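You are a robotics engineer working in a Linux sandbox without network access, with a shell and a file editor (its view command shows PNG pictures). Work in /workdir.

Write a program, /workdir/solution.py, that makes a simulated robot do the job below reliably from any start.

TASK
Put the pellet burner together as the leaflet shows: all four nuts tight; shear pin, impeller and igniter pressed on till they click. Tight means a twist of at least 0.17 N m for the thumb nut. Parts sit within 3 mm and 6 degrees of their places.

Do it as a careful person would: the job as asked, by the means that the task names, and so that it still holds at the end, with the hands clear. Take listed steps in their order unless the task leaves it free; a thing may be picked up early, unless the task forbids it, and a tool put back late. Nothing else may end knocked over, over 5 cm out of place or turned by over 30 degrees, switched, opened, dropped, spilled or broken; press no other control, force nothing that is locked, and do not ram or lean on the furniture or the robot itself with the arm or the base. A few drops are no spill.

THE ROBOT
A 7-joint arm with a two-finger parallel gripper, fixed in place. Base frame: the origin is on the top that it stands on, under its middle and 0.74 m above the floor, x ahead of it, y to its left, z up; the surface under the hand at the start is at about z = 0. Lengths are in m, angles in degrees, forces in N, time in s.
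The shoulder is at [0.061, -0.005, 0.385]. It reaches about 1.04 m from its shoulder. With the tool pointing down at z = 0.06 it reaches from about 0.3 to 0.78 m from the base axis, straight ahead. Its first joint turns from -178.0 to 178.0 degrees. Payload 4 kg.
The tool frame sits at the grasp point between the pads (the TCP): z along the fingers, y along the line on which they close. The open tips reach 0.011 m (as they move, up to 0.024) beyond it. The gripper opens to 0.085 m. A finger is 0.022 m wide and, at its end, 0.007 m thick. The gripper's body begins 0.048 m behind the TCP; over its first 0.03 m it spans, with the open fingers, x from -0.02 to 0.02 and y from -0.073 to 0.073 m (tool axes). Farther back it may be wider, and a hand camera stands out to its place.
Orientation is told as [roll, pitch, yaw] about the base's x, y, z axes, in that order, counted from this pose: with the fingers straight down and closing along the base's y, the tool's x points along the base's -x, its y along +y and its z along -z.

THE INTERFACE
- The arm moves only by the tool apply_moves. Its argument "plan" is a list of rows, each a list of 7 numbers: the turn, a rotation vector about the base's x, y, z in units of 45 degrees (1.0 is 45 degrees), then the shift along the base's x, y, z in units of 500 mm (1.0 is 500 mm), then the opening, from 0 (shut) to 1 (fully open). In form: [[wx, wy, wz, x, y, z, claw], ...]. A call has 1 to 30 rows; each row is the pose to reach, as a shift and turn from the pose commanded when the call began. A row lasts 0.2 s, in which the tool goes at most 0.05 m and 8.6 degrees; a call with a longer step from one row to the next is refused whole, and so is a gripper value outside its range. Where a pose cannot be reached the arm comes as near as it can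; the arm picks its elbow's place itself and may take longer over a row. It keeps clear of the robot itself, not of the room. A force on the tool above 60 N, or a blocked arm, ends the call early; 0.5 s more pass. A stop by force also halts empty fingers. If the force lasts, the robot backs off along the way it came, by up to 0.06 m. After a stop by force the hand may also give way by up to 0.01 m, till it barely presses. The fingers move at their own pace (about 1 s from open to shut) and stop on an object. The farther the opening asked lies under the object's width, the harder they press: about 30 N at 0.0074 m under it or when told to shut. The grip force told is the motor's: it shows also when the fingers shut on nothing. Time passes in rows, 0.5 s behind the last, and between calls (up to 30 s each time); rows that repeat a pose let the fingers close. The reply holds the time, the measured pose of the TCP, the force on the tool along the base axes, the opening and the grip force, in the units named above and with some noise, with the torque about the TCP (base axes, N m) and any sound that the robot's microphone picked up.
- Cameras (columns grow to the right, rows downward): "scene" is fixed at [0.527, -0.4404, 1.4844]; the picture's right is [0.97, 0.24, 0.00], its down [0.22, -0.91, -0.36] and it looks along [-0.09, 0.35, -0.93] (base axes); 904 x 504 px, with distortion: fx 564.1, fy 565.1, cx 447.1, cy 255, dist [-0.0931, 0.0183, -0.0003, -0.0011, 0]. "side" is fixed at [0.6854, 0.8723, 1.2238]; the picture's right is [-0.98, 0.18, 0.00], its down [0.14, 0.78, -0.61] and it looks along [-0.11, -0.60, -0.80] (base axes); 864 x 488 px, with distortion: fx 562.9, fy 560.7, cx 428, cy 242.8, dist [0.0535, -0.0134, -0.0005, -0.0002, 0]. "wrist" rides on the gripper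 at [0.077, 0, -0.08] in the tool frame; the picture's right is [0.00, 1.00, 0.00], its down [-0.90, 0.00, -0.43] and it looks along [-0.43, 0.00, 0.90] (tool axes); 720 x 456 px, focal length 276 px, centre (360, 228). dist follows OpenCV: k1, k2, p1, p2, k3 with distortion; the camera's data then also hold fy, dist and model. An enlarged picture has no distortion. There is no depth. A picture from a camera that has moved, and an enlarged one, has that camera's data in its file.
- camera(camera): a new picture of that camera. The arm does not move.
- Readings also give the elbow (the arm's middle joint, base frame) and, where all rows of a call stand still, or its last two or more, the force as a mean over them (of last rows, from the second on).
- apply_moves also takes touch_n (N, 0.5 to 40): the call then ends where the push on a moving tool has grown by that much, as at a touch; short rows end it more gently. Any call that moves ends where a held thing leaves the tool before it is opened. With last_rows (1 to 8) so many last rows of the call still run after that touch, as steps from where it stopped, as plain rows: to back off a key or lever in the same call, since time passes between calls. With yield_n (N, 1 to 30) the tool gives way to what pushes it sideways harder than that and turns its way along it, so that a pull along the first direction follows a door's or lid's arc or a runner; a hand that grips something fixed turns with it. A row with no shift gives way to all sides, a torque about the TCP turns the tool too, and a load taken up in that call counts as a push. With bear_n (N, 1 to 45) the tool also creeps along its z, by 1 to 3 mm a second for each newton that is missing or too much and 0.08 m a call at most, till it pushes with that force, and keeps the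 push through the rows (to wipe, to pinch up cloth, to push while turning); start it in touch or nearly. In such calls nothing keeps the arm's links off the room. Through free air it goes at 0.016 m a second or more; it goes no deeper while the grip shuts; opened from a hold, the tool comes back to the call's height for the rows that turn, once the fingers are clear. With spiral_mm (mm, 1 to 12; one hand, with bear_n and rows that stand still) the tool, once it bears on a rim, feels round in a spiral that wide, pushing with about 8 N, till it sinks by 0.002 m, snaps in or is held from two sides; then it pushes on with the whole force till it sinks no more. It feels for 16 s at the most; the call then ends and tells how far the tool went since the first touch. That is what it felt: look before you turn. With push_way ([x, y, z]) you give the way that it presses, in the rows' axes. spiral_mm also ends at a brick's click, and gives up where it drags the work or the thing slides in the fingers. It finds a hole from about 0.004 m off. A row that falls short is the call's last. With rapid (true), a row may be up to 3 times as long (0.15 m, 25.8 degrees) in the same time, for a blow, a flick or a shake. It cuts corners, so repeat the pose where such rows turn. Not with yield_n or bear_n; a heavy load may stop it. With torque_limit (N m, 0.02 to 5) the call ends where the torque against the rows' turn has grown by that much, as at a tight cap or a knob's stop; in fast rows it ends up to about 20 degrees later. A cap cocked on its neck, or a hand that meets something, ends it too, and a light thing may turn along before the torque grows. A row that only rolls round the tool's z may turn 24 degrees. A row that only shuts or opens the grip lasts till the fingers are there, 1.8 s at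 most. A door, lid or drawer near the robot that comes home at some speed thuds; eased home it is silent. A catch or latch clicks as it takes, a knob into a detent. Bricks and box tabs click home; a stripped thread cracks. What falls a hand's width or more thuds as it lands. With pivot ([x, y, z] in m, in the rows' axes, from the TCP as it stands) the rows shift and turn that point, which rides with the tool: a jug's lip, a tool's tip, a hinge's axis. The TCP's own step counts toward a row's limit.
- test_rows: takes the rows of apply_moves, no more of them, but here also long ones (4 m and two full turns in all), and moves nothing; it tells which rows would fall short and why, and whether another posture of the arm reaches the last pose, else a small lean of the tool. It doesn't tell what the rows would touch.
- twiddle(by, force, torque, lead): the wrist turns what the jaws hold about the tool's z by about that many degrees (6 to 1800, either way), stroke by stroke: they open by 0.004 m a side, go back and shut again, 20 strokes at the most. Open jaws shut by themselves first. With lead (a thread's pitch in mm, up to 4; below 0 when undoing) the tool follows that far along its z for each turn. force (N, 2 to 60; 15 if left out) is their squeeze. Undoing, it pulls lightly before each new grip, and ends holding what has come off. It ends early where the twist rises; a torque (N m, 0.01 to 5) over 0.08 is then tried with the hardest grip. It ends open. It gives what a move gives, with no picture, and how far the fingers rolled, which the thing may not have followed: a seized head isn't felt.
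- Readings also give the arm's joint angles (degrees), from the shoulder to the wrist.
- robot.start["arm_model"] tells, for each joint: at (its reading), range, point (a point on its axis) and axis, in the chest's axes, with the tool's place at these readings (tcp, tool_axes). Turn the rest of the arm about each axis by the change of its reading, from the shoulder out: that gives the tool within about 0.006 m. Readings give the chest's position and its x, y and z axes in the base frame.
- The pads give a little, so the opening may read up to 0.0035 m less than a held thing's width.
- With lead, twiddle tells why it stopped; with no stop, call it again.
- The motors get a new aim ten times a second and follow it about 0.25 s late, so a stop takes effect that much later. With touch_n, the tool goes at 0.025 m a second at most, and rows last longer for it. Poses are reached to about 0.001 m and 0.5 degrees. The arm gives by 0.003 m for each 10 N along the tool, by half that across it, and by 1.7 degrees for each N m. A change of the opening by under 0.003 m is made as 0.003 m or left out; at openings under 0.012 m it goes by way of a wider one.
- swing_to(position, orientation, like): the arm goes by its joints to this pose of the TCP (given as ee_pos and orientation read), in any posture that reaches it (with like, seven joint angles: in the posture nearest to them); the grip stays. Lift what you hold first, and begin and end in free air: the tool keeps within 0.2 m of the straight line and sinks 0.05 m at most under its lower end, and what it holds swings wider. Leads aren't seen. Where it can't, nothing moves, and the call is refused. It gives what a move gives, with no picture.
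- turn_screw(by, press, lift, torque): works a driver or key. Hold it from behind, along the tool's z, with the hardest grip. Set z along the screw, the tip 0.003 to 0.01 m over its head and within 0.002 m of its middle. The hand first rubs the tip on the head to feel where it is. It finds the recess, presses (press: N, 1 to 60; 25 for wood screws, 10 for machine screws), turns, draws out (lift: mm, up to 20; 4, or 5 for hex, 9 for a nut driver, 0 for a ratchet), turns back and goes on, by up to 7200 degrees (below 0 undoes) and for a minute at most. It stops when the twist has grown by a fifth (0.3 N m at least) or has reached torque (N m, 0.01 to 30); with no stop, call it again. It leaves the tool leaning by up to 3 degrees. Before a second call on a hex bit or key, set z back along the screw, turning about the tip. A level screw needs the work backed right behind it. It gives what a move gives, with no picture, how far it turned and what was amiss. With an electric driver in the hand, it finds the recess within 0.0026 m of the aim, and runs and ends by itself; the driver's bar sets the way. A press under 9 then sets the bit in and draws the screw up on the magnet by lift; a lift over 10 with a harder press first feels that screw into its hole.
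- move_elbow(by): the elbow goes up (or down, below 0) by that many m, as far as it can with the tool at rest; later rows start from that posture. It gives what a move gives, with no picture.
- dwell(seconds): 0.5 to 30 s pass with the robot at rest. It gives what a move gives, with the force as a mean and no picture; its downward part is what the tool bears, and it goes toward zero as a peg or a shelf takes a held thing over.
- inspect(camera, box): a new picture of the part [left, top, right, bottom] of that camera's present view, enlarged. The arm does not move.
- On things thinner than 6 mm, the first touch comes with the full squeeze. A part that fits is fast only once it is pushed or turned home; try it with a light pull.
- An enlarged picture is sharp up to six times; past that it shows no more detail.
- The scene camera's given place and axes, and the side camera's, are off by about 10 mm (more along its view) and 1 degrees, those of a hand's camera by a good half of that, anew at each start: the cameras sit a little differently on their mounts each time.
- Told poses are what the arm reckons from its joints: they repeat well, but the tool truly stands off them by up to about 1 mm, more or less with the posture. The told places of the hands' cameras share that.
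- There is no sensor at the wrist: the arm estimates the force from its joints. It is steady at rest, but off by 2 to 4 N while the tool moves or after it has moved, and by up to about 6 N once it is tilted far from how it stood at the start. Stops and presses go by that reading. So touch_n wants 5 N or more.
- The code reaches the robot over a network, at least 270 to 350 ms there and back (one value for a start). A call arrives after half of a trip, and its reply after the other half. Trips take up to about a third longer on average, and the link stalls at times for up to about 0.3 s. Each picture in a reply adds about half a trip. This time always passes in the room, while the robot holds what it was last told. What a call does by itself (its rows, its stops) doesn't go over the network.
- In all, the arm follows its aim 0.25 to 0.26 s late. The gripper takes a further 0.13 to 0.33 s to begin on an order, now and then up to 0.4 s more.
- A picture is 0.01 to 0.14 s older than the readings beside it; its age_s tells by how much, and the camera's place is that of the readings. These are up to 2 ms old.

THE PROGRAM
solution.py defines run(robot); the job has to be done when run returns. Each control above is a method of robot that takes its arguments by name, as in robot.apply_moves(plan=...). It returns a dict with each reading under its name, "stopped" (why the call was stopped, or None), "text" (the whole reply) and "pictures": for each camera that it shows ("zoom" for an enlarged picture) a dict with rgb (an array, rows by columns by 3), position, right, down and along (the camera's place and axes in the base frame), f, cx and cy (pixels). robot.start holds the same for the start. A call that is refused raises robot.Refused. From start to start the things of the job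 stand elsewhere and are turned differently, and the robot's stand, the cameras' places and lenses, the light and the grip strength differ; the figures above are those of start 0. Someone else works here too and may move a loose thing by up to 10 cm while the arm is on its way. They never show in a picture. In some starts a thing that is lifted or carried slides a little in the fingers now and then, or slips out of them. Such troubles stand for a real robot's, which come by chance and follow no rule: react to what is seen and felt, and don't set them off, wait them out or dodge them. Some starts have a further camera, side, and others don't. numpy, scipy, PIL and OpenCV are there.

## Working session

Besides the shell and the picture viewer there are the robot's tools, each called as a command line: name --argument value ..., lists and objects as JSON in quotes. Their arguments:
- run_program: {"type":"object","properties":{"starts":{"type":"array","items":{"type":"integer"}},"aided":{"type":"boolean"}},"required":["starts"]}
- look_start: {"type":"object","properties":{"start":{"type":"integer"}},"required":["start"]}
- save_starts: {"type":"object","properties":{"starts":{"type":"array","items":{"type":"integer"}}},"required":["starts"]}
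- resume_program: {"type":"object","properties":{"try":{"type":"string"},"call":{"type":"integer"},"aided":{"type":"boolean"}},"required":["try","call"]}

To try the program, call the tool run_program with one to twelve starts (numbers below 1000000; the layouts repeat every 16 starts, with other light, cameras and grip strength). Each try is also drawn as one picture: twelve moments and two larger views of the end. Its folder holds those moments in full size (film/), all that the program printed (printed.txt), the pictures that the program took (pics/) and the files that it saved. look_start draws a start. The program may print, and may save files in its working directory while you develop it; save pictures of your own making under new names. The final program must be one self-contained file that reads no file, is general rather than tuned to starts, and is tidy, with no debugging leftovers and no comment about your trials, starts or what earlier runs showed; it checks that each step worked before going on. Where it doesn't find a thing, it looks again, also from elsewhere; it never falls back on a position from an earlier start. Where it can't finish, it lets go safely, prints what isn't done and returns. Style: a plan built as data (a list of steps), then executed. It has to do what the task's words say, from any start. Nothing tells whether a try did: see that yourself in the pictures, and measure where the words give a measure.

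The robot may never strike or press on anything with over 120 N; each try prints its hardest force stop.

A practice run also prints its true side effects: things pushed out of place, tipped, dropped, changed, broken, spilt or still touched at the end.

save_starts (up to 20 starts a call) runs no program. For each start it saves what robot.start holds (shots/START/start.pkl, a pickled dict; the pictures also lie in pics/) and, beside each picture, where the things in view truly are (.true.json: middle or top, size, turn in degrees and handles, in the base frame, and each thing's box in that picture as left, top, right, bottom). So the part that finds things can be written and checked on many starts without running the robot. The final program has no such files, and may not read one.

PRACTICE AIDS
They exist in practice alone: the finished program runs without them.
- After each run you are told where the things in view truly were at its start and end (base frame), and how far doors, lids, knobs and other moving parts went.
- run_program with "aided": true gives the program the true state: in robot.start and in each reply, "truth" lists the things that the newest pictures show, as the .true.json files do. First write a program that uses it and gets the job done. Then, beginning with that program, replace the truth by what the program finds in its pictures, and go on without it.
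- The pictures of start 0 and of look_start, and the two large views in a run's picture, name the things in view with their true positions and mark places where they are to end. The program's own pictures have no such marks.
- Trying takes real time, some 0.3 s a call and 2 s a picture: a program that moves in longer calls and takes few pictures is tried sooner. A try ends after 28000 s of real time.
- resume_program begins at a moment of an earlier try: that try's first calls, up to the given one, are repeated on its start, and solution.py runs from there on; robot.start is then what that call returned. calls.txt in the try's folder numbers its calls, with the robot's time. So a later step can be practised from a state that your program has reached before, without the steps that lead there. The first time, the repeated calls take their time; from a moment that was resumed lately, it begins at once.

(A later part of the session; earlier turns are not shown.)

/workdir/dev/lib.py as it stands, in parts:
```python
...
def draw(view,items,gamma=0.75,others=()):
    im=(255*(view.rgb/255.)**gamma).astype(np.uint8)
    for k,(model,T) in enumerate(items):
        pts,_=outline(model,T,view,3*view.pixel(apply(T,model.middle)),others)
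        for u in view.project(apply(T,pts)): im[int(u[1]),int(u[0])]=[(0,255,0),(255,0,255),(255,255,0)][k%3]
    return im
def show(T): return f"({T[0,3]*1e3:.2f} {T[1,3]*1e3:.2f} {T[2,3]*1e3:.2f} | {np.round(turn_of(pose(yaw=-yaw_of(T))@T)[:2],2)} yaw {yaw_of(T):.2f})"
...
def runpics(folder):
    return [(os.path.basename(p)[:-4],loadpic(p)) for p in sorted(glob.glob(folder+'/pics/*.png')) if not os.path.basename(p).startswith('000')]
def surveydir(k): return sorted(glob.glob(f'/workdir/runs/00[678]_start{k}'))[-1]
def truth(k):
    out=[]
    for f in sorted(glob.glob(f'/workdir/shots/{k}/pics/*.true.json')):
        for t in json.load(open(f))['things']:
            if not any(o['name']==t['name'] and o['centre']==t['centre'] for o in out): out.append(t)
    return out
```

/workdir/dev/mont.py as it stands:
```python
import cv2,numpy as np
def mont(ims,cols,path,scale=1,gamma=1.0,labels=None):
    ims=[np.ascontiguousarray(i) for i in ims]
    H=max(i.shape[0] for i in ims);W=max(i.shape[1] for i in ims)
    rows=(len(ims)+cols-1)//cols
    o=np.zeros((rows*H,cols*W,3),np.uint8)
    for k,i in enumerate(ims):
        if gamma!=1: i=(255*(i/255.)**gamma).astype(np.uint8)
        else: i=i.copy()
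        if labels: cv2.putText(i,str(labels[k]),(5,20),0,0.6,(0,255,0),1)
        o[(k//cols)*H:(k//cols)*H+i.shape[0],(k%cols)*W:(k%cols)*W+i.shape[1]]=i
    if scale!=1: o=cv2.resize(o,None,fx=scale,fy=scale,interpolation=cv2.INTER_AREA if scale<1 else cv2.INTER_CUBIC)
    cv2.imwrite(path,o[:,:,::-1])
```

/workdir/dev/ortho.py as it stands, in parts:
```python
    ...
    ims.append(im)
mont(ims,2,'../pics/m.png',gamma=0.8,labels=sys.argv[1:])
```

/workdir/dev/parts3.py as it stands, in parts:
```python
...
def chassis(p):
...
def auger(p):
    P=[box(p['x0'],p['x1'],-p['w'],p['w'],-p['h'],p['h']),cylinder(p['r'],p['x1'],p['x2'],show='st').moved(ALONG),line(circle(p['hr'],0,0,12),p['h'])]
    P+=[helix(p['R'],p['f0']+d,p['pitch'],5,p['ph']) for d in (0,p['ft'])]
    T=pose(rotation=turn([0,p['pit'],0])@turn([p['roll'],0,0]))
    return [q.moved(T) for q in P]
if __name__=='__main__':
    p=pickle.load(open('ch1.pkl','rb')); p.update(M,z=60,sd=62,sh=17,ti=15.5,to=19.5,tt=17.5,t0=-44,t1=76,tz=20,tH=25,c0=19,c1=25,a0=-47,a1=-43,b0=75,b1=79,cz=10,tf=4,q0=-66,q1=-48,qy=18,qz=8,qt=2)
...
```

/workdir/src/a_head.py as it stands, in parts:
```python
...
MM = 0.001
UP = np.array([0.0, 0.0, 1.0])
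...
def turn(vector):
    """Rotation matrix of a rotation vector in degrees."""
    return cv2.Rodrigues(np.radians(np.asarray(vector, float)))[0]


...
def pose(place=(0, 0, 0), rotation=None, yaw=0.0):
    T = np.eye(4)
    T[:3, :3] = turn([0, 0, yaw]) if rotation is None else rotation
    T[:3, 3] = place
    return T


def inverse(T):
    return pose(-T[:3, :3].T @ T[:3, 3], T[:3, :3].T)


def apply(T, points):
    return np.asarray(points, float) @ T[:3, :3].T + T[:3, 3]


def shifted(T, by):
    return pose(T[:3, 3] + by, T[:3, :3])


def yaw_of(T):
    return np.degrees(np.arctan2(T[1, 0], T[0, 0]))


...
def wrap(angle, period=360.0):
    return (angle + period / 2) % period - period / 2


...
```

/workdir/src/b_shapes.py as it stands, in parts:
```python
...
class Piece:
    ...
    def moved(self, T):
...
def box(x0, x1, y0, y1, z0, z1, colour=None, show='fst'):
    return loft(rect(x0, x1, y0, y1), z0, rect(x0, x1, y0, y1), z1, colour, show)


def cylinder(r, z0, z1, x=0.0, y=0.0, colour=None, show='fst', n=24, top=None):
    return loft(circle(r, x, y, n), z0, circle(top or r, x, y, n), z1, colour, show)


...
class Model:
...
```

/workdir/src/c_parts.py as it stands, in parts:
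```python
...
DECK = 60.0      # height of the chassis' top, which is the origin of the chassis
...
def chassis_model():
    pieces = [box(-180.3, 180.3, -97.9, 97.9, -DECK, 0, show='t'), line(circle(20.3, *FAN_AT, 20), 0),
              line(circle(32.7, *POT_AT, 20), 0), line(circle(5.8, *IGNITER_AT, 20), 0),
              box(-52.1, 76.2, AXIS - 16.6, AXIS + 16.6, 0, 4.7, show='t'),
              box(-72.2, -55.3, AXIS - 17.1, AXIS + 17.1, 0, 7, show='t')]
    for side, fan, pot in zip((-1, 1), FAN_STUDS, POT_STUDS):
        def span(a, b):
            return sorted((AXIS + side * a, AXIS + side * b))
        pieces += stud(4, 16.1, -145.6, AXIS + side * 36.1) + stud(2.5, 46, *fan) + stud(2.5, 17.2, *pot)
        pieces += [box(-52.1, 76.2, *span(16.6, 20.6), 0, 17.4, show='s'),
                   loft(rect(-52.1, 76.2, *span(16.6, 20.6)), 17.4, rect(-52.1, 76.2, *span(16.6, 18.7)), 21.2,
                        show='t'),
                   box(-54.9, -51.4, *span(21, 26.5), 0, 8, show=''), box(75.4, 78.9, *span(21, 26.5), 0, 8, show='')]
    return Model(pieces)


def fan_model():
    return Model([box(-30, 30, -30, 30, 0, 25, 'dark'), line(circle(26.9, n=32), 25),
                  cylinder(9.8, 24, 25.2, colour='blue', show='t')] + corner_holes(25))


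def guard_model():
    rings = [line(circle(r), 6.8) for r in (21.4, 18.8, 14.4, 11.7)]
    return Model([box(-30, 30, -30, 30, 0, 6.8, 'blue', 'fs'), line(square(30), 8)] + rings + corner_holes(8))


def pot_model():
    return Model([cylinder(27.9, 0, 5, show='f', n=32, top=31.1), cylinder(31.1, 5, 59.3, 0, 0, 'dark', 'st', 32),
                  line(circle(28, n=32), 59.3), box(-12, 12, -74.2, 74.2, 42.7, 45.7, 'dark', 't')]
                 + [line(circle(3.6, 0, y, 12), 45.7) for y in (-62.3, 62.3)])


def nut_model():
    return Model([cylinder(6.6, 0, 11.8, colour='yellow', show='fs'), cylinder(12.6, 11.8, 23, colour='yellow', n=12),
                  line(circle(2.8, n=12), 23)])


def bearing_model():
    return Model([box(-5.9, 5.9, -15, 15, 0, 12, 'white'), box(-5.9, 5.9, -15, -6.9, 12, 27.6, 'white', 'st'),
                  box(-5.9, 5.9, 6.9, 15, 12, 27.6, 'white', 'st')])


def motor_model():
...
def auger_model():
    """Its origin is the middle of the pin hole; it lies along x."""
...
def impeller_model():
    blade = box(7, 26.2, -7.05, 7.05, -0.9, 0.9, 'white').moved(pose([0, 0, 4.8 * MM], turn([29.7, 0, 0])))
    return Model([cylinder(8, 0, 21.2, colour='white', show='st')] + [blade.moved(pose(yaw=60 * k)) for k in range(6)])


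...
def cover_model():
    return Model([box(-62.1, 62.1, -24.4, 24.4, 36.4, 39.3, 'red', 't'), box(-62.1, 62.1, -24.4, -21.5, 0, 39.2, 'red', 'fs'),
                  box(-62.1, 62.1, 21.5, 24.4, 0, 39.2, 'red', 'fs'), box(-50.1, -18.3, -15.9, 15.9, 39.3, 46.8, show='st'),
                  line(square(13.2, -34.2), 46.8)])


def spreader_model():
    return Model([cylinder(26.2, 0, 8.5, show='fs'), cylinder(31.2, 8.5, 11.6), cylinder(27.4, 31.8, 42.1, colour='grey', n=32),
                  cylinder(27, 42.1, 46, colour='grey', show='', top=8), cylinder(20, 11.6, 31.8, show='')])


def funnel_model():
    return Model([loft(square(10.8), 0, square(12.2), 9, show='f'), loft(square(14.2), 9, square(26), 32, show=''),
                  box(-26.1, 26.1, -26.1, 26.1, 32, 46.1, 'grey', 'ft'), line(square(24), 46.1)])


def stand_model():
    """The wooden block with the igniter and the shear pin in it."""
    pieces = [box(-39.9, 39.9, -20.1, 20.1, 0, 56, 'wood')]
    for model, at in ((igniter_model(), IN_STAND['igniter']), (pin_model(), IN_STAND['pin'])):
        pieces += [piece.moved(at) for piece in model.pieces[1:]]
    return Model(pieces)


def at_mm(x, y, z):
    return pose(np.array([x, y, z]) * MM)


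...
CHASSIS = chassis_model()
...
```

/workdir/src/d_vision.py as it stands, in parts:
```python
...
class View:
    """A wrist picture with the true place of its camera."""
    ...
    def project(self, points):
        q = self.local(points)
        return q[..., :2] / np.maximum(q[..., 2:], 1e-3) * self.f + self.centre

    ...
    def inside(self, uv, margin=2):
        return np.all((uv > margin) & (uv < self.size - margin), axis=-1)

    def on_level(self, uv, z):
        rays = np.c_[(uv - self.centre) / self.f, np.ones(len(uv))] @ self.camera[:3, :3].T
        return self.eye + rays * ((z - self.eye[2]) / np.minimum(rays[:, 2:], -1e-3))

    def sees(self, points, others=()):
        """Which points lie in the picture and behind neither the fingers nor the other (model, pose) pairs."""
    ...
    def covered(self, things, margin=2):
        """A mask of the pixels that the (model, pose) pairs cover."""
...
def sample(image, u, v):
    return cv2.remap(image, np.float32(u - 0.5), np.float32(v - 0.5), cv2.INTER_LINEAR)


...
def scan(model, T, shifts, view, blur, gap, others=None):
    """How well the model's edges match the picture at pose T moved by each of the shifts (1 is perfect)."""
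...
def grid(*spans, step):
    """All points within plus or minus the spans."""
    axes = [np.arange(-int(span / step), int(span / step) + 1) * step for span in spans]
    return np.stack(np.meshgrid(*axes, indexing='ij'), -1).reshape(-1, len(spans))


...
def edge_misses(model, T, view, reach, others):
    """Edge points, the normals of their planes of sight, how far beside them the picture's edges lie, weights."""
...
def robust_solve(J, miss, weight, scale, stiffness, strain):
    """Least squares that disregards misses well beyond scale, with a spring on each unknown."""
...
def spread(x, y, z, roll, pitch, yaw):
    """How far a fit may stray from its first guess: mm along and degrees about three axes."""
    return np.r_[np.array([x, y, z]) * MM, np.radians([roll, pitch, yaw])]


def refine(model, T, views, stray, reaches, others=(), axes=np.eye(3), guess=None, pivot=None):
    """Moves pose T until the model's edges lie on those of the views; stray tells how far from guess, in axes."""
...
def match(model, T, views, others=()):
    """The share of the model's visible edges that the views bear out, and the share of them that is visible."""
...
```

View /workdir/pics/m.png

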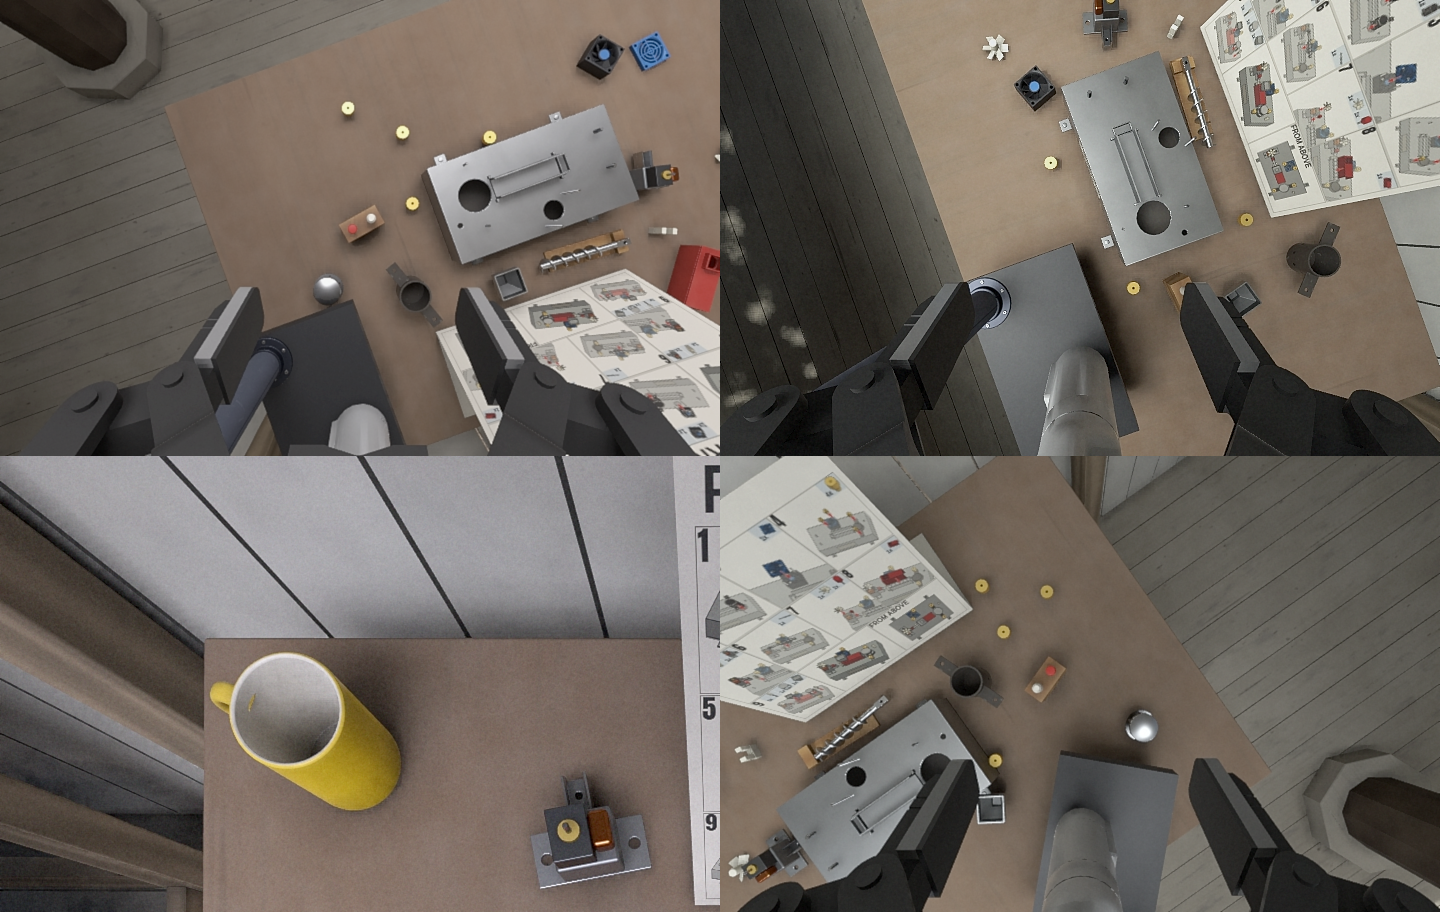

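```bash
cd /workdir/dev; cat > obst.py <<'EOF'
from lib import *
cal=pickle.load(open('cal.pkl','rb'))
def views(k,kind='wrist'):
    return [View(p,cal[k][1],0.085) for n,p in runpics(surveydir(k)) if kind in n]
def pfit(make,x,steps,V,reaches,others=(),prior=20):
    """make(x)->(model,T); numeric fit of edges"""
    x=np.array(x,float); steps=np.array(steps,float)
    for reach in reaches:
        m,T=make(x); Js=[];ms=[];ws=[]
        for v in V:
            pts,lat,miss,w=edge_misses(m,T,v,reach*MM,others)
            if len(pts)==0: continue
            e=m.edges; a,b=apply(T,e[:,:3]),apply(T,e[:,3:6]); d=b-a
            s=np.clip(np.einsum('pek,ek->pe',pts[:,None]-a,d)/np.maximum((d*d).sum(1),1e-15),0,1)
            i=np.linalg.norm(a+s[...,None]*d-pts[:,None],axis=2).argmin(1); s=s[np.arange(len(pts)),i][:,None]
            J=[]
            for j in range(len(x)):
                y=x.copy(); y[j]+=steps[j]*0.01; m2,T2=make(y)
                p2=apply(T2,m2.edges[i,:3]*(1-s)+m2.edges[i,3:6]*s)
                J.append(((p2-pts)*lat).sum(1)/0.01)
            Js.append(np.array(J).T); ms.append(miss); ws.append(w)
        x+=steps*robust_solve(np.vstack(Js),np.concatenate(ms),np.concatenate(ws),max(0.4*reach,1)*MM,np.full(len(x),1/prior**2),0)
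    return x
if __name__=='__main__':
  ims=[]
  for k in (14,6,0,11):
    V=views(k)[:4]; C=cal[k][0]
    def plate(x): return Model([box(x[0],x[1],x[2],x[3],0,x[4],show='t')]),np.eye(4)
    x=pfit(plate,[-130,125,-150,150,60],[1]*5,V,(20,20,15,10,8,5,4,3)); print(k,'plate',x)
    def mug(x): return Model([cylinder(x[2],0,x[3],x[0],x[1])]),C@at_mm(0,0,-60)
    VV=views(k,'')[:20]
    y=pfit(mug,[-520,350,42,100],[1]*4,VV,(15,12,10,8,5,4,3)); print('mug',y)
    ims+=[draw(v,[plate(x),mug(y)]) for v in V[:2]]
  mont(ims,2,'../pics/m.png')
EOF
python obst.py
```

```text
14 plate [-140.243  121.18  -145.829  140.513   68.233]
mug [-524.643  348.008   38.148   94.804]
6 plate [-137.191  119.977 -138.556  157.766   69.943]
mug [-526.8    350.769   39.238   93.143]
0 plate [-111.749  121.723 -149.123  173.849   70.571]
mug [-525.359  350.223   38.674   92.969]
11 plate [-109.082  125.281 -129.342  149.964   75.6  ]
mug [-523.51   350.132   38.286   94.862]
```

View /workdir/pics/m.png

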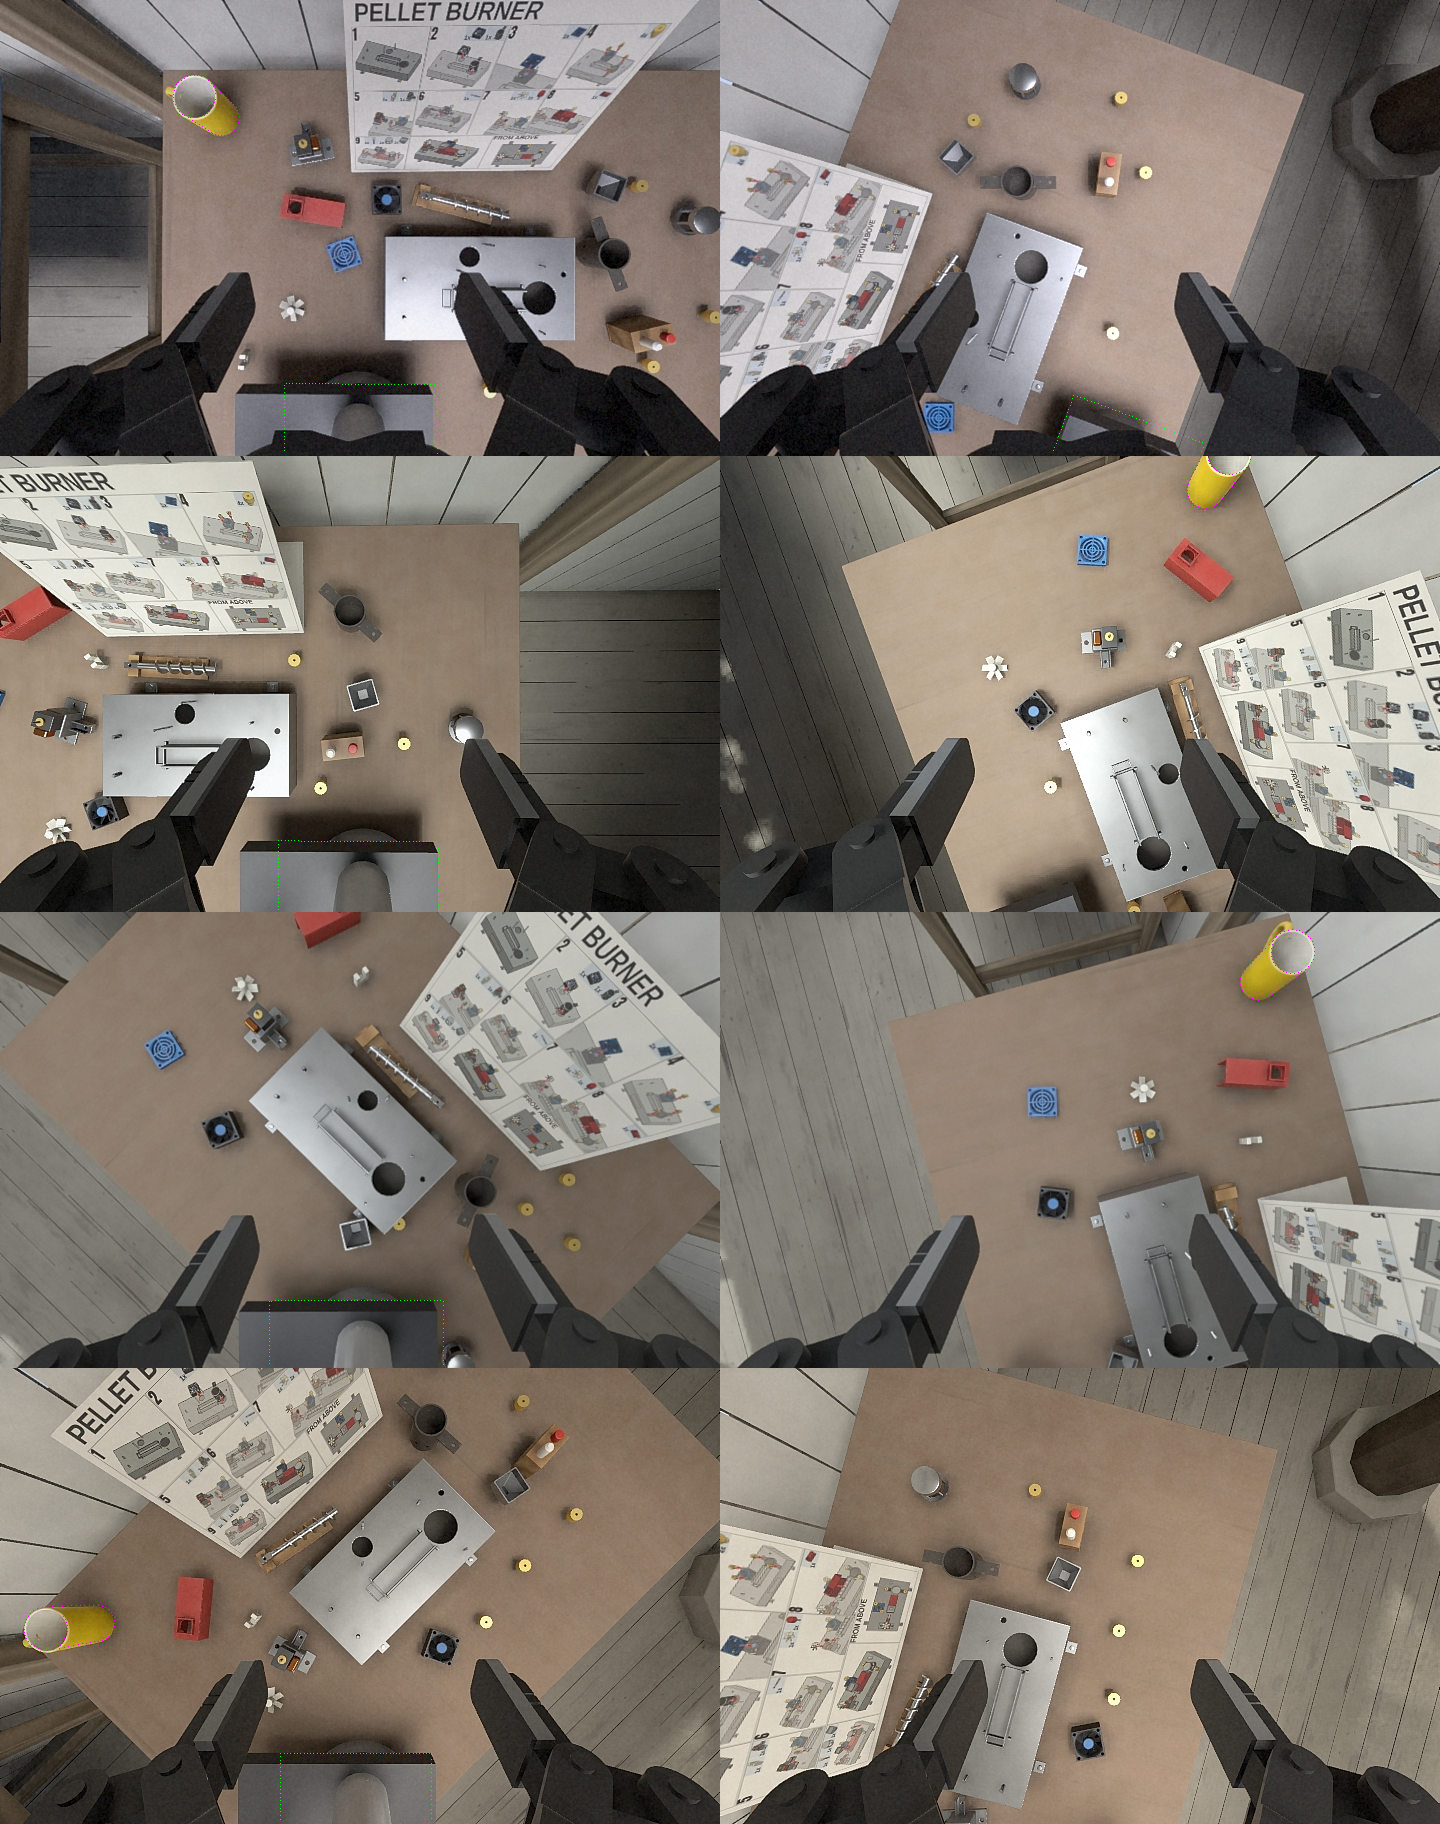

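```bash
cd /workdir/dev; cat > t.py <<'EOF'
from obst import *
ims=[]
def leaflet(w=420,h=297,lean=60,back=190):
    sheet=box(-w/2,w/2,0,h,-1,0,show='t').moved(pose(rotation=turn([lean,0,0])))
    return Model([sheet,box(-w/2,w/2,2,back,0,1.5,show='')])
for k,x0 in ((14,30),(6,-10),(0,120),(10,55)):
    V=views(k)[:4]; C=cal[k][0]
    def plate(x): return Model([box(x[0],x[1],x[2],x[3],x[5],x[4])]),np.eye(4)
    x=pfit(plate,[-130,122,-135,215,95,65],[1]*6,V,(15,12,10,8,5,4,3)); print(k,'plate',x)
    def lf(x): return leaflet(x[3],x[4],x[5]),C@pose([x[0]*MM,x[1]*MM,-0.06+x[6]*MM],yaw=x[2])
    y=pfit(lf,[x0+5,225,0,420,297,60,2],[1,1,.2,1,1,.2,.3],V,(20,15,12,10,8,5,4,3)); print('leaflet',y)
    ims+=[draw(v,[plate(x),lf(y)]) for v in V[:1]]
mont(ims,2,'../pics/m.png')
EOF
python t.py
```

```text
14 plate [-124.892  122.134 -129.366  217.447  102.06    70.058]
leaflet [ 28.434 234.715   0.824 406.355 309.033  65.651   6.123]
6 plate [-119.356  119.246 -129.884  216.086  101.966   68.728]
leaflet [-12.659 220.984   0.558 420.58  314.852  60.102   5.889]
0 plate [-130.895  121.266 -128.548  216.204  102.583   69.867]
leaflet [122.425 217.694  -1.294 419.862 300.247  59.766   6.999]
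10 plate [-124.575  120.481 -130.515  215.545  100.86    68.062]
leaflet [ 55.175 231.57   -1.556 421.451 294.759  59.934   5.458]
```

View /workdir/pics/m.png

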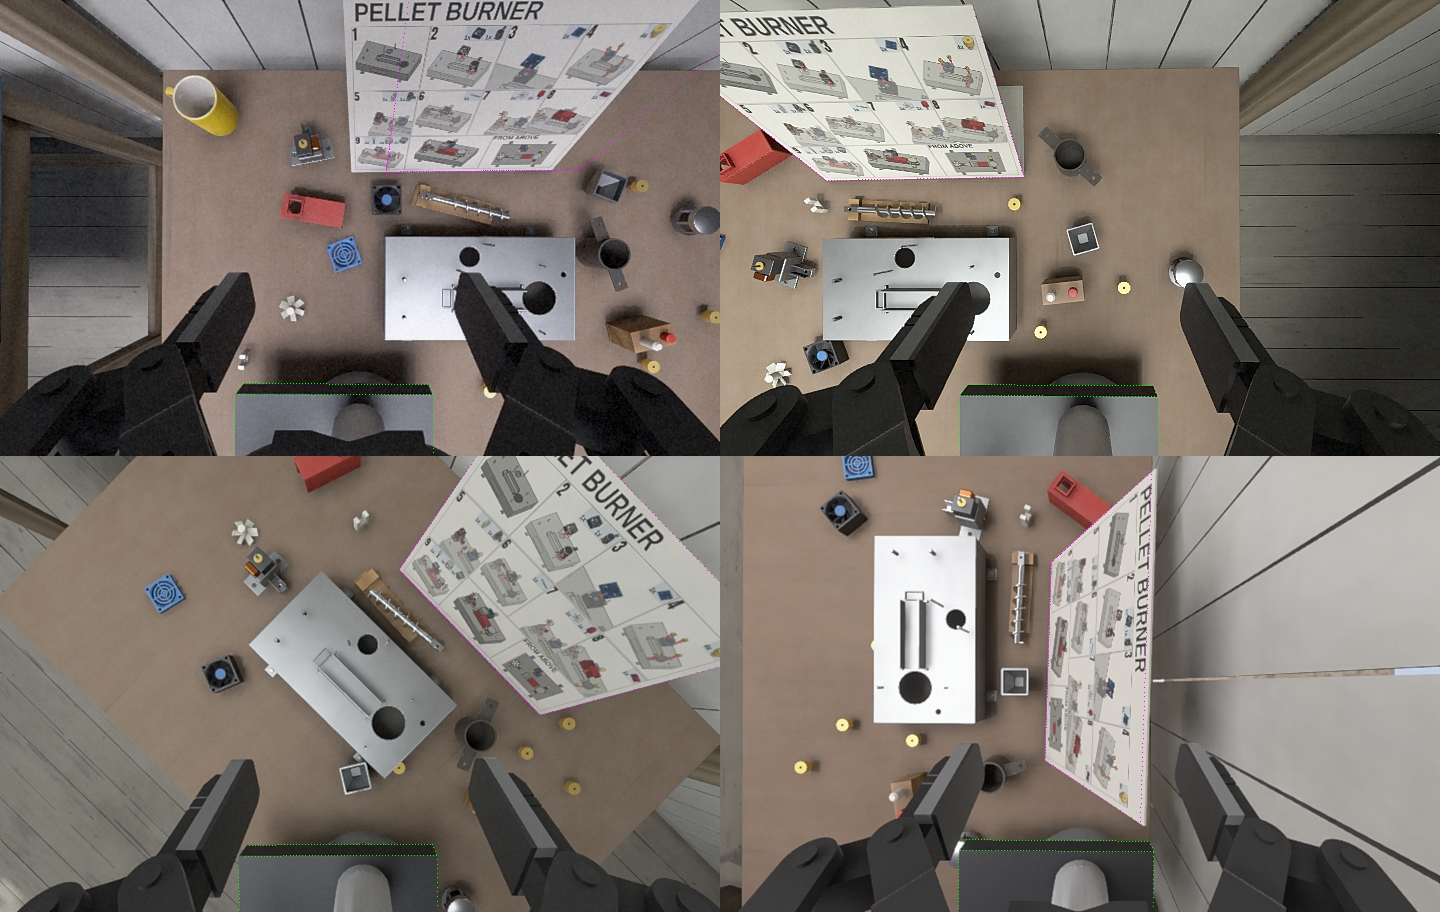

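```bash
cd /workdir/dev; cat >> lib.py <<'EOF'
def mosaics(k):
    """survey views emulated as 2x mosaics"""
    cal=pickle.load(open('/workdir/dev/cal.pkl','rb')); P=[p for n,p in runpics(surveydir(k))]; out=[]
    for s in range(4):
        full=dict(P[5*s]); im=cv2.resize(full['rgb'],None,fx=2,fy=2,interpolation=cv2.INTER_CUBIC)
        for t in P[5*s+1:5*s+5]:
            z=2*full['f']/t['f']; A=np.array([[z,0,2*full['cx']-z*t['cx']+0.5*z-0.5],[0,z,2*full['cy']-z*t['cy']+0.5*z-0.5]])
            w=cv2.warpAffine(t['rgb'],A,(1440,912),flags=cv2.INTER_LINEAR); m=cv2.warpAffine(np.full((456,720),255,np.uint8),A,(1440,912))>254
            im[m]=w[m]
        full.update(rgb=im,f=2*full['f'],cx=2*full['cx'],cy=2*full['cy']); out.append(View(full,cal[k][1],0.085))
    return cal[k][0],out
EOF
cat > t.py <<'EOF'
from lib import *
probe={'thumb nut':[(7,0,23),(-7,0,23)],'auger cover':[(20,0,39)],'fan guard':[(0,0,7),(22,15,8)],'combustion fan':[(0,0,25),(18,0,25)],'nylon bearing':[(0,11,27)],'cooling impeller':[(0,0,21)],'flame spreader':[(0,0,46),(15,0,44)],'pellet funnel':[(0,0,40)],'fire pot':[(0,0,55)],'auger motor':[(0,0,40)],'igniter rod':[(0,0,84),(20,12,56)],'shear pin':[(0,0,68)],'auger':[(0,0,24)]}
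st={}
for k in range(15):
    C,V=mosaics(k)
    for v in V[:3]:
        g=apply(C,grid(0.6,0.4,0,step=0.02)-[0,0,0.06]); g=g[v.sees(g,[(CHASSIS,C)])]; uv=v.project(g)
        L=cv2.GaussianBlur(np.log(v.rgb.astype(np.float32)+12),(0,0),1.5)
        ref=np.median(sample(L,uv[:,:1],uv[:,1:])[:,0],0)
        def feat(uv):
            r=sample(L,uv[:,:1],uv[:,1:])[:,0]-ref; return np.c_[r[:,0]-r[:,1],r[:,2]-r[:,1],r[:,1]]
        f=feat(uv); st.setdefault('table',[]).extend(f[np.abs(f[:,2])<0.3][::10]); st.setdefault('ref',[]).append(np.exp(ref)-12)
        for t in truth(k):
            for j,p in enumerate(probe.get(t['name'],[])):
                w=apply(pose([*t['centre'][:2],0],yaw=t['yaw']),np.array([p])*MM)
                if v.sees(w,[(CHASSIS,C)])[0] and np.linalg.norm(w[0,:2]-v.eye[:2])<0.4: st.setdefault(t['name']+str(j),[]).append(feat(v.project(w))[0])
for n,f in st.items():
    f=np.array(f); print(f'{n:20}',len(f),*[np.percentile(f[:,j],[5,50,95]).round(2) for j in range(3)])
EOF
python t.py
```

```text
table                5047 [-0.15  0.01  0.04] [-0.04 -0.    0.16] [-0.22  0.    0.22]
ref                  45 [ 81.05 102.41 124.09] [ 68.81  85.96 100.58] [58.03 69.6  85.42]
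fire pot0            21 [-0.12 -0.1  -0.05] [0.07 0.09 0.14] [-1.89 -1.04 -0.62]
combustion fan0      27 [-0.64 -0.58 -0.53] [0.51 0.53 0.56] [-0.24  0.15  0.3 ]
combustion fan1      27 [-0.17 -0.15 -0.12] [0.14 0.18 0.21] [-1.78 -1.46 -0.8 ]
auger motor0         22 [-0.18 -0.15  0.01] [-0.09  0.15  0.17] [-1.25 -0.51  0.1 ]
nylon bearing0       23 [-0.15 -0.13 -0.1 ] [0.06 0.08 0.1 ] [0.59 0.74 0.85]
auger0               24 [-0.17 -0.14 -0.1 ] [0.09 0.14 0.17] [-0.32  0.1   0.57]
pellet funnel0       27 [-0.18 -0.17 -0.14] [0.11 0.16 0.17] [-0.79 -0.22  0.25]
thumb nut0           88 [-0.16 -0.    0.04] [-0.5  -0.46  0.04] [0.16 0.61 0.99]
thumb nut1           86 [-0.15 -0.    0.04] [-0.51 -0.46 -0.1 ] [0.12 0.61 0.98]
cooling impeller0    25 [-0.15 -0.13 -0.1 ] [0.06 0.08 0.1 ] [0.66 0.78 0.85]
fan guard0           18 [-0.73 -0.57 -0.46] [0.47 0.54 0.6 ] [-0.21 -0.05  0.24]
fan guard1           18 [-0.71 -0.53 -0.41] [0.4  0.49 0.6 ] [-0.36 -0.14  0.04]
auger cover0         25 [0.73 0.8  0.87] [0.03 0.06 0.1 ] [-0.6  -0.46 -0.32]
flame spreader0      13 [-0.16 -0.14 -0.12] [0.12 0.13 0.17] [-0.4   0.04  0.46]
flame spreader1      14 [-0.16 -0.14 -0.13] [0.1  0.14 0.16] [-0.6   0.04  0.72]
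igniter rod0         18 [-0.17 -0.14 -0.11] [0.08 0.1  0.13] [0.78 0.82 0.85]
igniter rod1         18 [0.06 0.13 0.14] [-0.21 -0.16 -0.06] [-0.15 -0.01  0.1 ]
shear pin0           18 [0.65 0.91 1.05] [0.03 0.07 0.12] [-0.64 -0.45 -0.18]
```

```bash
cd /workdir/dev; cat > t.py <<'EOF'
from obst import *
L=pickle.load(open('../runs/005_start1/log.pkl','rb'))
C,M=cal[1]
V=[View(l,M,0.085) for l in L if l['name']=='auger']
P=[View(l,M,0.085) for l in L if l['name']=='auger']
print(len(V))
# ortho crop round the auger
ims=[]
for k in (1,8,7,3):
    C,VV=mosaics(k)
    xs=np.arange(-0.35,0.45,0.001); ys=np.arange(0.24,0.08,-0.001); X,Y=np.meshgrid(xs,ys)
    Pw=apply(C,np.c_[X.ravel(),Y.ravel(),np.full(X.size,-0.054)])
    v=VV[0]; uv=v.project(Pw).reshape(*X.shape,2)
    ims.append(sample(v.rgb,uv[...,0],uv[...,1]))
mont(ims,1,'../pics/m.png',gamma=0.7,scale=1.4)
v=mosaics(6)[1][2]
print(v.on_level(np.array([[(988-720)*2.,303*2]]),0.102))
EOF
python t.py
```

```text
5
[[-0.055  0.168  0.102]]
```

View /workdir/pics/m.png

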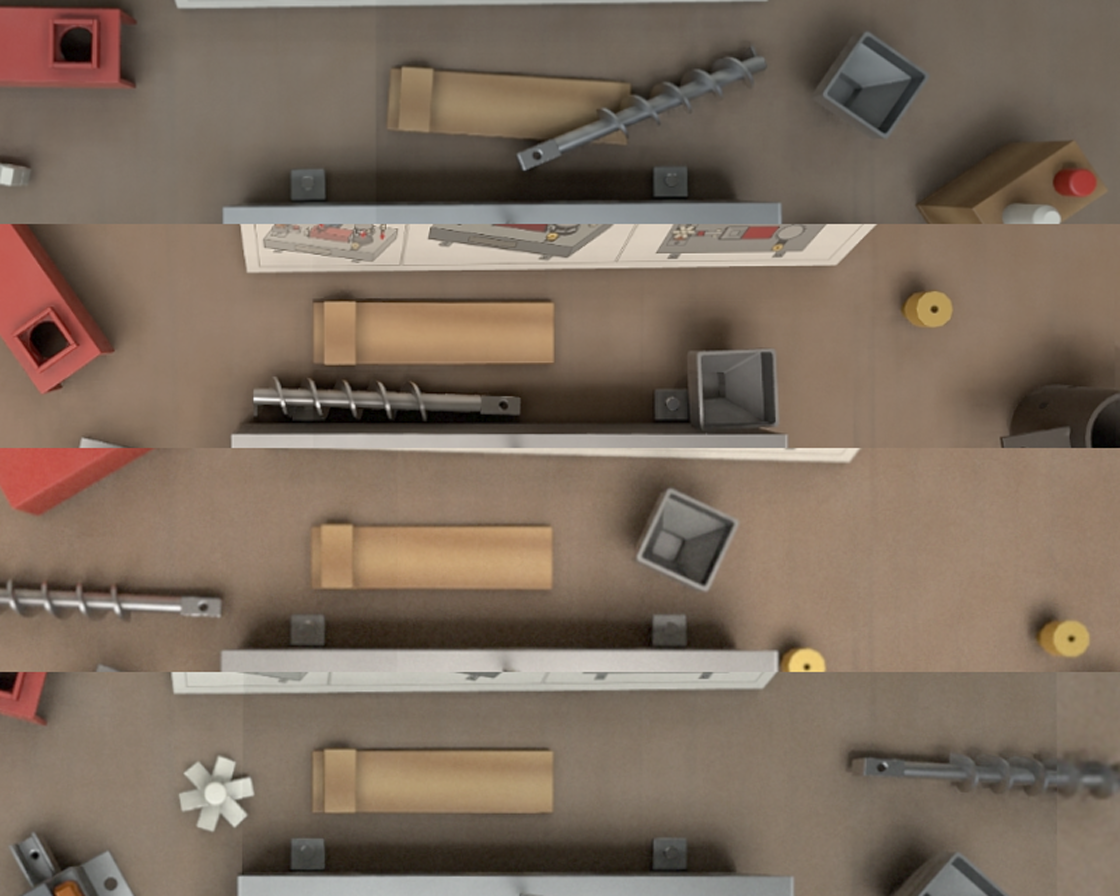

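```bash
cd /workdir; python - <<'EOF'
s=open('src/c_parts.py').read()
s=s.replace('''def at_mm(x, y, z):''','''def rest_model():
    """The low wooden rest of the auger."""
    return Model([box(-85.5, 85.5, -22.5, 22.5, 0, 6, 'wood', 't'), box(-78.5, -56.5, -22.5, 22.5, 6, 14, 'wood', 't')])


def mug_model():
    return Model([cylinder(38.5, 0, 94, colour='yellow'), cylinder(70, 15, 85, show='')])


def leaflet_model():
    sheet = box(-210, 210, 0, 299, -2, 0, show='t').moved(pose([0, 0, 6 * MM], turn([60, 0, 0])))
    return Model([sheet, box(-210, 210, 0, 190, 0, 6, show=''), box(-210, 210, 140, 190, 6, 235, show='')])


def base_model():
    """The robot's own foot, plate, column and mast."""
    return Model([cylinder(122, 0, 69), box(-127, 122, -131, 217, 69, 103), cylinder(55, 103, 430, 60, 0),
                  cylinder(52, 103, 120, -55, 168), cylinder(38, 120, 900, -55, 168)])


def at_mm(x, y, z):''')
s=s.replace("""                   box(-54.9, -51.4, *span(21, 26.5), 0, 8, show=''), box(75.4, 78.9, *span(21, 26.5), 0, 8, show='')]
""","""                   box(-54.9, -51.4, *span(21, 26.5), 0, 8, show=''), box(75.4, 78.9, *span(21, 26.5), 0, 8, show='')]
        pieces += [box(x - 12, x + 12, *sorted((side * 97.9, side * 121)), -DECK, 7 - DECK, show='') for x in (-130, 130)]
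""")
open('src/c_parts.py','w').write(s)
EOF
cat > src/cc_kinds.py <<'EOF'
@dataclass
class Kind:
    name: str
    model: Model
    colour: str
    period: float = 360.0    # the turn after which it looks and fits the same; 0 if it is round
    count: int = 1


KINDS = {kind.name: kind for kind in (
    Kind('fan', fan_model(), 'dark', 90), Kind('pot', pot_model(), 'dark', 180), Kind('guard', guard_model(), 'blue', 90),
    Kind('nut', nut_model(), 'yellow', 0, 4), Kind('bearing', bearing_model(), 'white', 180), Kind('motor', motor_model(), 'grey'),
    Kind('auger', auger_model(), 'grey'), Kind('impeller', impeller_model(), 'white', 60), Kind('cover', cover_model(), 'red'),
    Kind('spreader', spreader_model(), 'grey', 0), Kind('funnel', funnel_model(), 'grey', 90), Kind('stand', stand_model(), 'wood'),
    Kind('rest', rest_model(), 'wood'), Kind('mug', mug_model(), 'yellow', 0))}
EOF
mv src/cc_kinds.py src/c_z.py
cat > src/d_w_search.py <<'EOF'
# ---------------------------------------------------------------- finding things on the table

HUES = {'table': (0, 0), 'grey': (-0.145, 0.13), 'yellow': (0, -0.46), 'red': (0.8, 0.06), 'blue': (-0.57, 0.53),
        'wood': (0.12, -0.16)}


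def colour_masks(view, table):
    """A mask for each colour name; table holds points that show the bare table for the most part."""
    smooth = cv2.GaussianBlur(np.log(view.rgb.astype(np.float32) + 12), (0, 0), 1.5)
    uv = view.project(table)
    smooth -= np.median(sample(smooth, uv[:, :1], uv[:, 1:])[:, 0], 0)
    light, hue = smooth[..., 1], smooth[..., ::2] - smooth[..., 1:2]
    nearest = np.argmin([np.linalg.norm(hue - np.float32(value), axis=2) for value in HUES.values()], 0)
    masks = {name: nearest == k for k, name in enumerate(HUES)}
    masks['grey'] |= masks['table'] & (np.abs(light) > 0.9)
    masks['dark'], masks['white'] = masks['grey'] & (light < -0.3), masks['grey'] & (light > 0.1)
    masks['orange'] = masks['red'] | masks['yellow'] | masks['wood']
    return masks


def mask_at(mask, uv):
    column, row = np.clip(uv, 0, np.array(mask.shape[::-1]) - 1).astype(int).T
    return mask[row, column]


def colour_match(model, T, view, masks, others):
    """The share of the model's coloured faces that has the right colour in the view."""
    eye = apply(inverse(T), view.eye)
    points = model.low + (model.high - model.low) * np.random.default_rng(0).random((400, 3))
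    entry = model.entry(eye, points)
    shown = np.isfinite(entry.min(1)) & view.sees(apply(T, points), others)
    colours = np.array([solid.colour or '' for solid in model.solids])[entry.argmin(1)][shown]
    uv = view.project(apply(T, points[shown]))
    right = sum(mask_at(masks[colour], uv[colours == colour]).sum() for colour in set(colours) - {''})
    return right / max((colours != '').sum(), 1)


def search(kind, rest, view, masks, spots, others):
    """Likely poses, with their scores, of a part that lies like rest with its middle over one of the spots."""
    model = kind.model
    middle = apply(rest, model.middle)
    grown = cv2.morphologyEx(np.uint8(masks[kind.colour]), cv2.MORPH_OPEN, np.ones((3, 3), np.uint8))
    grown = cv2.dilate(grown, np.ones((7, 7), np.uint8)) > 0
    spots = spots[mask_at(grown, view.project(spots + middle[2] * UP))]
    cells = np.unique(np.floor(spots[:, :2] / 0.08), axis=0, return_inverse=True)[1]
    yaws = np.arange(0, max(kind.period, 1), min(15, 0.42 / model.radius))
    trials = []
    for cell in set(cells):
        here = spots[cells == cell]
        centre, best = here.mean(0), []
        for yaw in yaws:
            T = pose(centre, yaw=yaw) @ shifted(rest, -middle * [1, 1, 0])
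            scores = scan(model, T, here - centre, view, 1.6 * MM, model.radius / 10)
            best.append((scores.max(), shifted(T, here[scores.argmax()] - centre)))
        trials += sorted(best, key=lambda trial: -trial[0])[:3]
    found = []
    for _, T in sorted(trials, key=lambda trial: -trial[0])[:6 + 3 * kind.count]:
        T = refine(model, T, [view], spread(5, 5, 1, 0.5, 0.5, 8), (4, 3, 2, 2), others)
        hit, seen = match(model, T, [view], others)
        found.append((hit * min(1, seen / 0.75) * colour_match(model, T, view, masks, others) ** 0.5, T))
    return found


def find_leaflet(chassis, views):
    """It stands behind the fan's side of the chassis and faces it."""
    model, shifts = leaflet_model(), grid(0.25, 0.07, 0, step=0.005) @ chassis[:3, :3].T
    trials = []
    for yaw in range(-12, 13, 2):
        T = chassis @ pose([0, 0.24, -DECK * MM], yaw=yaw)
        scores = sum(scan(model, T, shifts, view, 3 * MM, 8 * MM) for view in views)
        trials.append((scores.max(), shifted(T, shifts[scores.argmax()])))
    T = max(trials, key=lambda trial: trial[0])[1]
    return refine(model, T, views, spread(10, 10, 0.5, 0.1, 0.1, 3), (8, 6, 4, 3))
EOF
cd dev; cat > det.py <<'EOF'
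from lib import *
NAMES={'fire pot':'pot','flame spreader':'spreader','combustion fan':'fan','fan guard':'guard','auger motor':'motor','nylon bearing':'bearing','auger':'auger','auger cover':'cover','pellet funnel':'funnel','thumb nut':'nut','cooling impeller':'impeller'}
def one(k):
    C,V=mosaics(k); t0=time.time()
    LF=find_leaflet(C,V); others=[(CHASSIS,C),(leaflet_model(),LF),(base_model(),np.eye(4))]
    out=[]
    for vi,v in enumerate(V):
        spots=apply(C,grid(0.64,0.43,0,step=0.004)+[0,0.012,-0.06])
        spots=spots[v.inside(v.project(spots),5)]; spots=spots[np.linalg.norm(spots[:,:2]-v.eye[:2],axis=1)<0.55]
        free=~v.covered(others+[v.fingers]); spots=spots[mask_at(free,v.project(spots+0.015*UP))]
        masks=colour_masks(v,spots[::50])
        for kind in KINDS.values():
            for s,T in search(kind,at_mm(0,0,17 if kind.name=='auger' else 0),v,masks,spots,others): out.append((s,kind.name,T,vi))
    return k,LF,out,time.time()-t0
if __name__=='__main__':
    from multiprocessing import Pool
    cv2.setNumThreads(1)
    R=Pool(2).map(one,list(map(int,sys.argv[1:])))
    pickle.dump(R,open('det.pkl','wb'))
EOF
cat > det2.py <<'EOF'
from det import *
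R=pickle.load(open('det.pkl','rb')); cal=pickle.load(open('cal.pkl','rb'))
tr={};fa={}
for k,LF,out,t in R:
    print(k,show(inverse(cal[k][0])@LF),round(t))
    TR=[(NAMES[t['name']],t) for t in truth(k) if t['name'] in NAMES]
    a=[t for t in truth(k) if t['name']=='igniter rod'][0]; b=[t for t in truth(k) if t['name']=='shear pin'][0]
    TR.append(('stand',dict(centre=(np.array(a['centre'])+b['centre'])/2,yaw=a['yaw'])))
    used=set()
    for n,t in TR:
        K=KINDS[n]; c=[i for i,(s,m,T,vi) in enumerate(out) if m==n and np.linalg.norm(apply(T,K.model.middle)[:2]-t['centre'][:2])<0.008 and (K.period==0 or abs(wrap(yaw_of(T)-t['yaw'],K.period))<8)]
        used|=set(c); tr.setdefault(n,[]).append((max([out[i][0] for i in c]+[0]),k))
    for n in KINDS:
        fa.setdefault(n,[]).append((max([s for i,(s,m,T,vi) in enumerate(out) if m==n and i not in used]+[0]),k))
f=lambda L:' '.join(f'{s:.2f}/{k}' for s,k in L)
for n in KINDS: print(f'{n:9} true',f(sorted(tr.get(n,[]))[:4]),' med %.2f'%np.median([s for s,k in tr.get(n,[(0,0)])]),'| false',f(sorted(fa[n])[::-1][:4]), '| min',f(sorted(fa[n])[:2]) if n in('rest','mug') else '')
EOF
export OMP_NUM_THREADS=1 OPENBLAS_NUM_THREADS=1; time python det.py 0 1 2 3 4 5 6 7 8 9 10 11 12 13 14; python det2.py
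```

```text
0 (122.44 217.79 -58.16 | [-0.46  0.04] yaw -1.25) 26
1 (-11.18 237.34 -59.64 | [-0.77  0.5 ] yaw 0.71) 23
2 (5.32 228.84 -58.49 | [-0.37  0.06] yaw 1.14) 27
3 (-15.13 226.09 -57.98 | [-0.63 -0.16] yaw 0.54) 23
4 (-82.48 239.88 -60.34 | [0.13 0.18] yaw 1.19) 23
5 (0.11 229.48 -61.45 | [0.35 0.01] yaw 0.01) 23
6 (-12.57 220.57 -58.53 | [-0.38  0.02] yaw 0.62) 22
7 (46.67 236.06 -61.06 | [ 0.31 -0.28] yaw -1.51) 23
8 (36.39 207.74 -58.87 | [-0.34  0.01] yaw 0.73) 24
9 (-67.21 211.99 -58.85 | [-0.41  0.24] yaw -3.04) 25
10 (54.62 231.33 -59.16 | [-0.99  0.1 ] yaw -1.49) 22
11 (-0.39 229.49 -58.08 | [-0.19 -0.05] yaw -0.10) 28
12 (-22.96 215.71 -58.30 | [-0.56 -0.01] yaw -3.74) 28
13 (-25.86 238.65 -58.46 | [-0.6   0.05] yaw -0.35) 26
14 (-36.63 234.11 -60.12 | [ 0.04 -0.14] yaw 0.77) 26
fan       true 0.37/7 0.44/12 0.45/3 0.51/2  med 0.71 | false 0.40/0 0.40/9 0.39/6 0.38/11 | min 
pot       true 0.60/1 0.64/2 0.70/7 0.72/3  med 0.76 | false 0.58/5 0.54/14 0.54/8 0.54/10 | min 
guard     true 0.72/7 0.73/12 0.74/10 0.74/4  med 0.76 | false 0.52/8 0.50/9 0.46/2 0.40/12 | min 
nut       true 0.30/6 0.53/4 0.67/13 0.71/0  med 0.84 | false 0.30/6 0.27/2 0.26/13 0.26/9 | min 
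bearing   true 0.39/2 0.55/7 0.67/3 0.68/1  med 0.70 | false 0.51/3 0.47/8 0.46/6 0.46/0 | min 
motor     true 0.58/7 0.63/12 0.64/2 0.64/10  med 0.67 | false 0.48/6 0.32/13 0.31/8 0.30/9 | min 
auger     true 0.37/2 0.41/11 0.43/7 0.43/4  med 0.48 | false 0.41/12 0.37/10 0.35/0 0.33/9 | min 
impeller  true 0.64/2 0.65/10 0.66/6 0.67/7  med 0.69 | false 0.29/10 0.26/8 0.20/7 0.18/1 | min 
cover     true 0.83/7 0.86/2 0.87/0 0.89/14  med 0.90 | false 0.66/3 0.65/14 0.64/10 0.64/12 | min 
spreader  true 0.50/0 0.66/7 0.67/14 0.70/2  med 0.73 | false 0.65/7 0.57/3 0.56/10 0.55/4 | min 
funnel    true 0.70/4 0.73/7 0.74/2 0.74/1  med 0.81 | false 0.48/6 0.47/8 0.45/12 0.45/5 | min 
stand     true 0.00/10 0.44/6 0.80/7 0.81/14  med 0.83 | false 0.72/12 0.71/13 0.71/9 0.69/0 | min 
rest      true   med 0.00 | false 0.89/4 0.84/3 0.82/7 0.80/8 | min 0.40/12 0.48/0
mug       true   med 0.00 | false 0.38/4 0.37/5 0.36/1 0.36/12 | min 0.22/2 0.28/10
real	3m22.245s
user	6m13.216s
sys	0m3.116s
```

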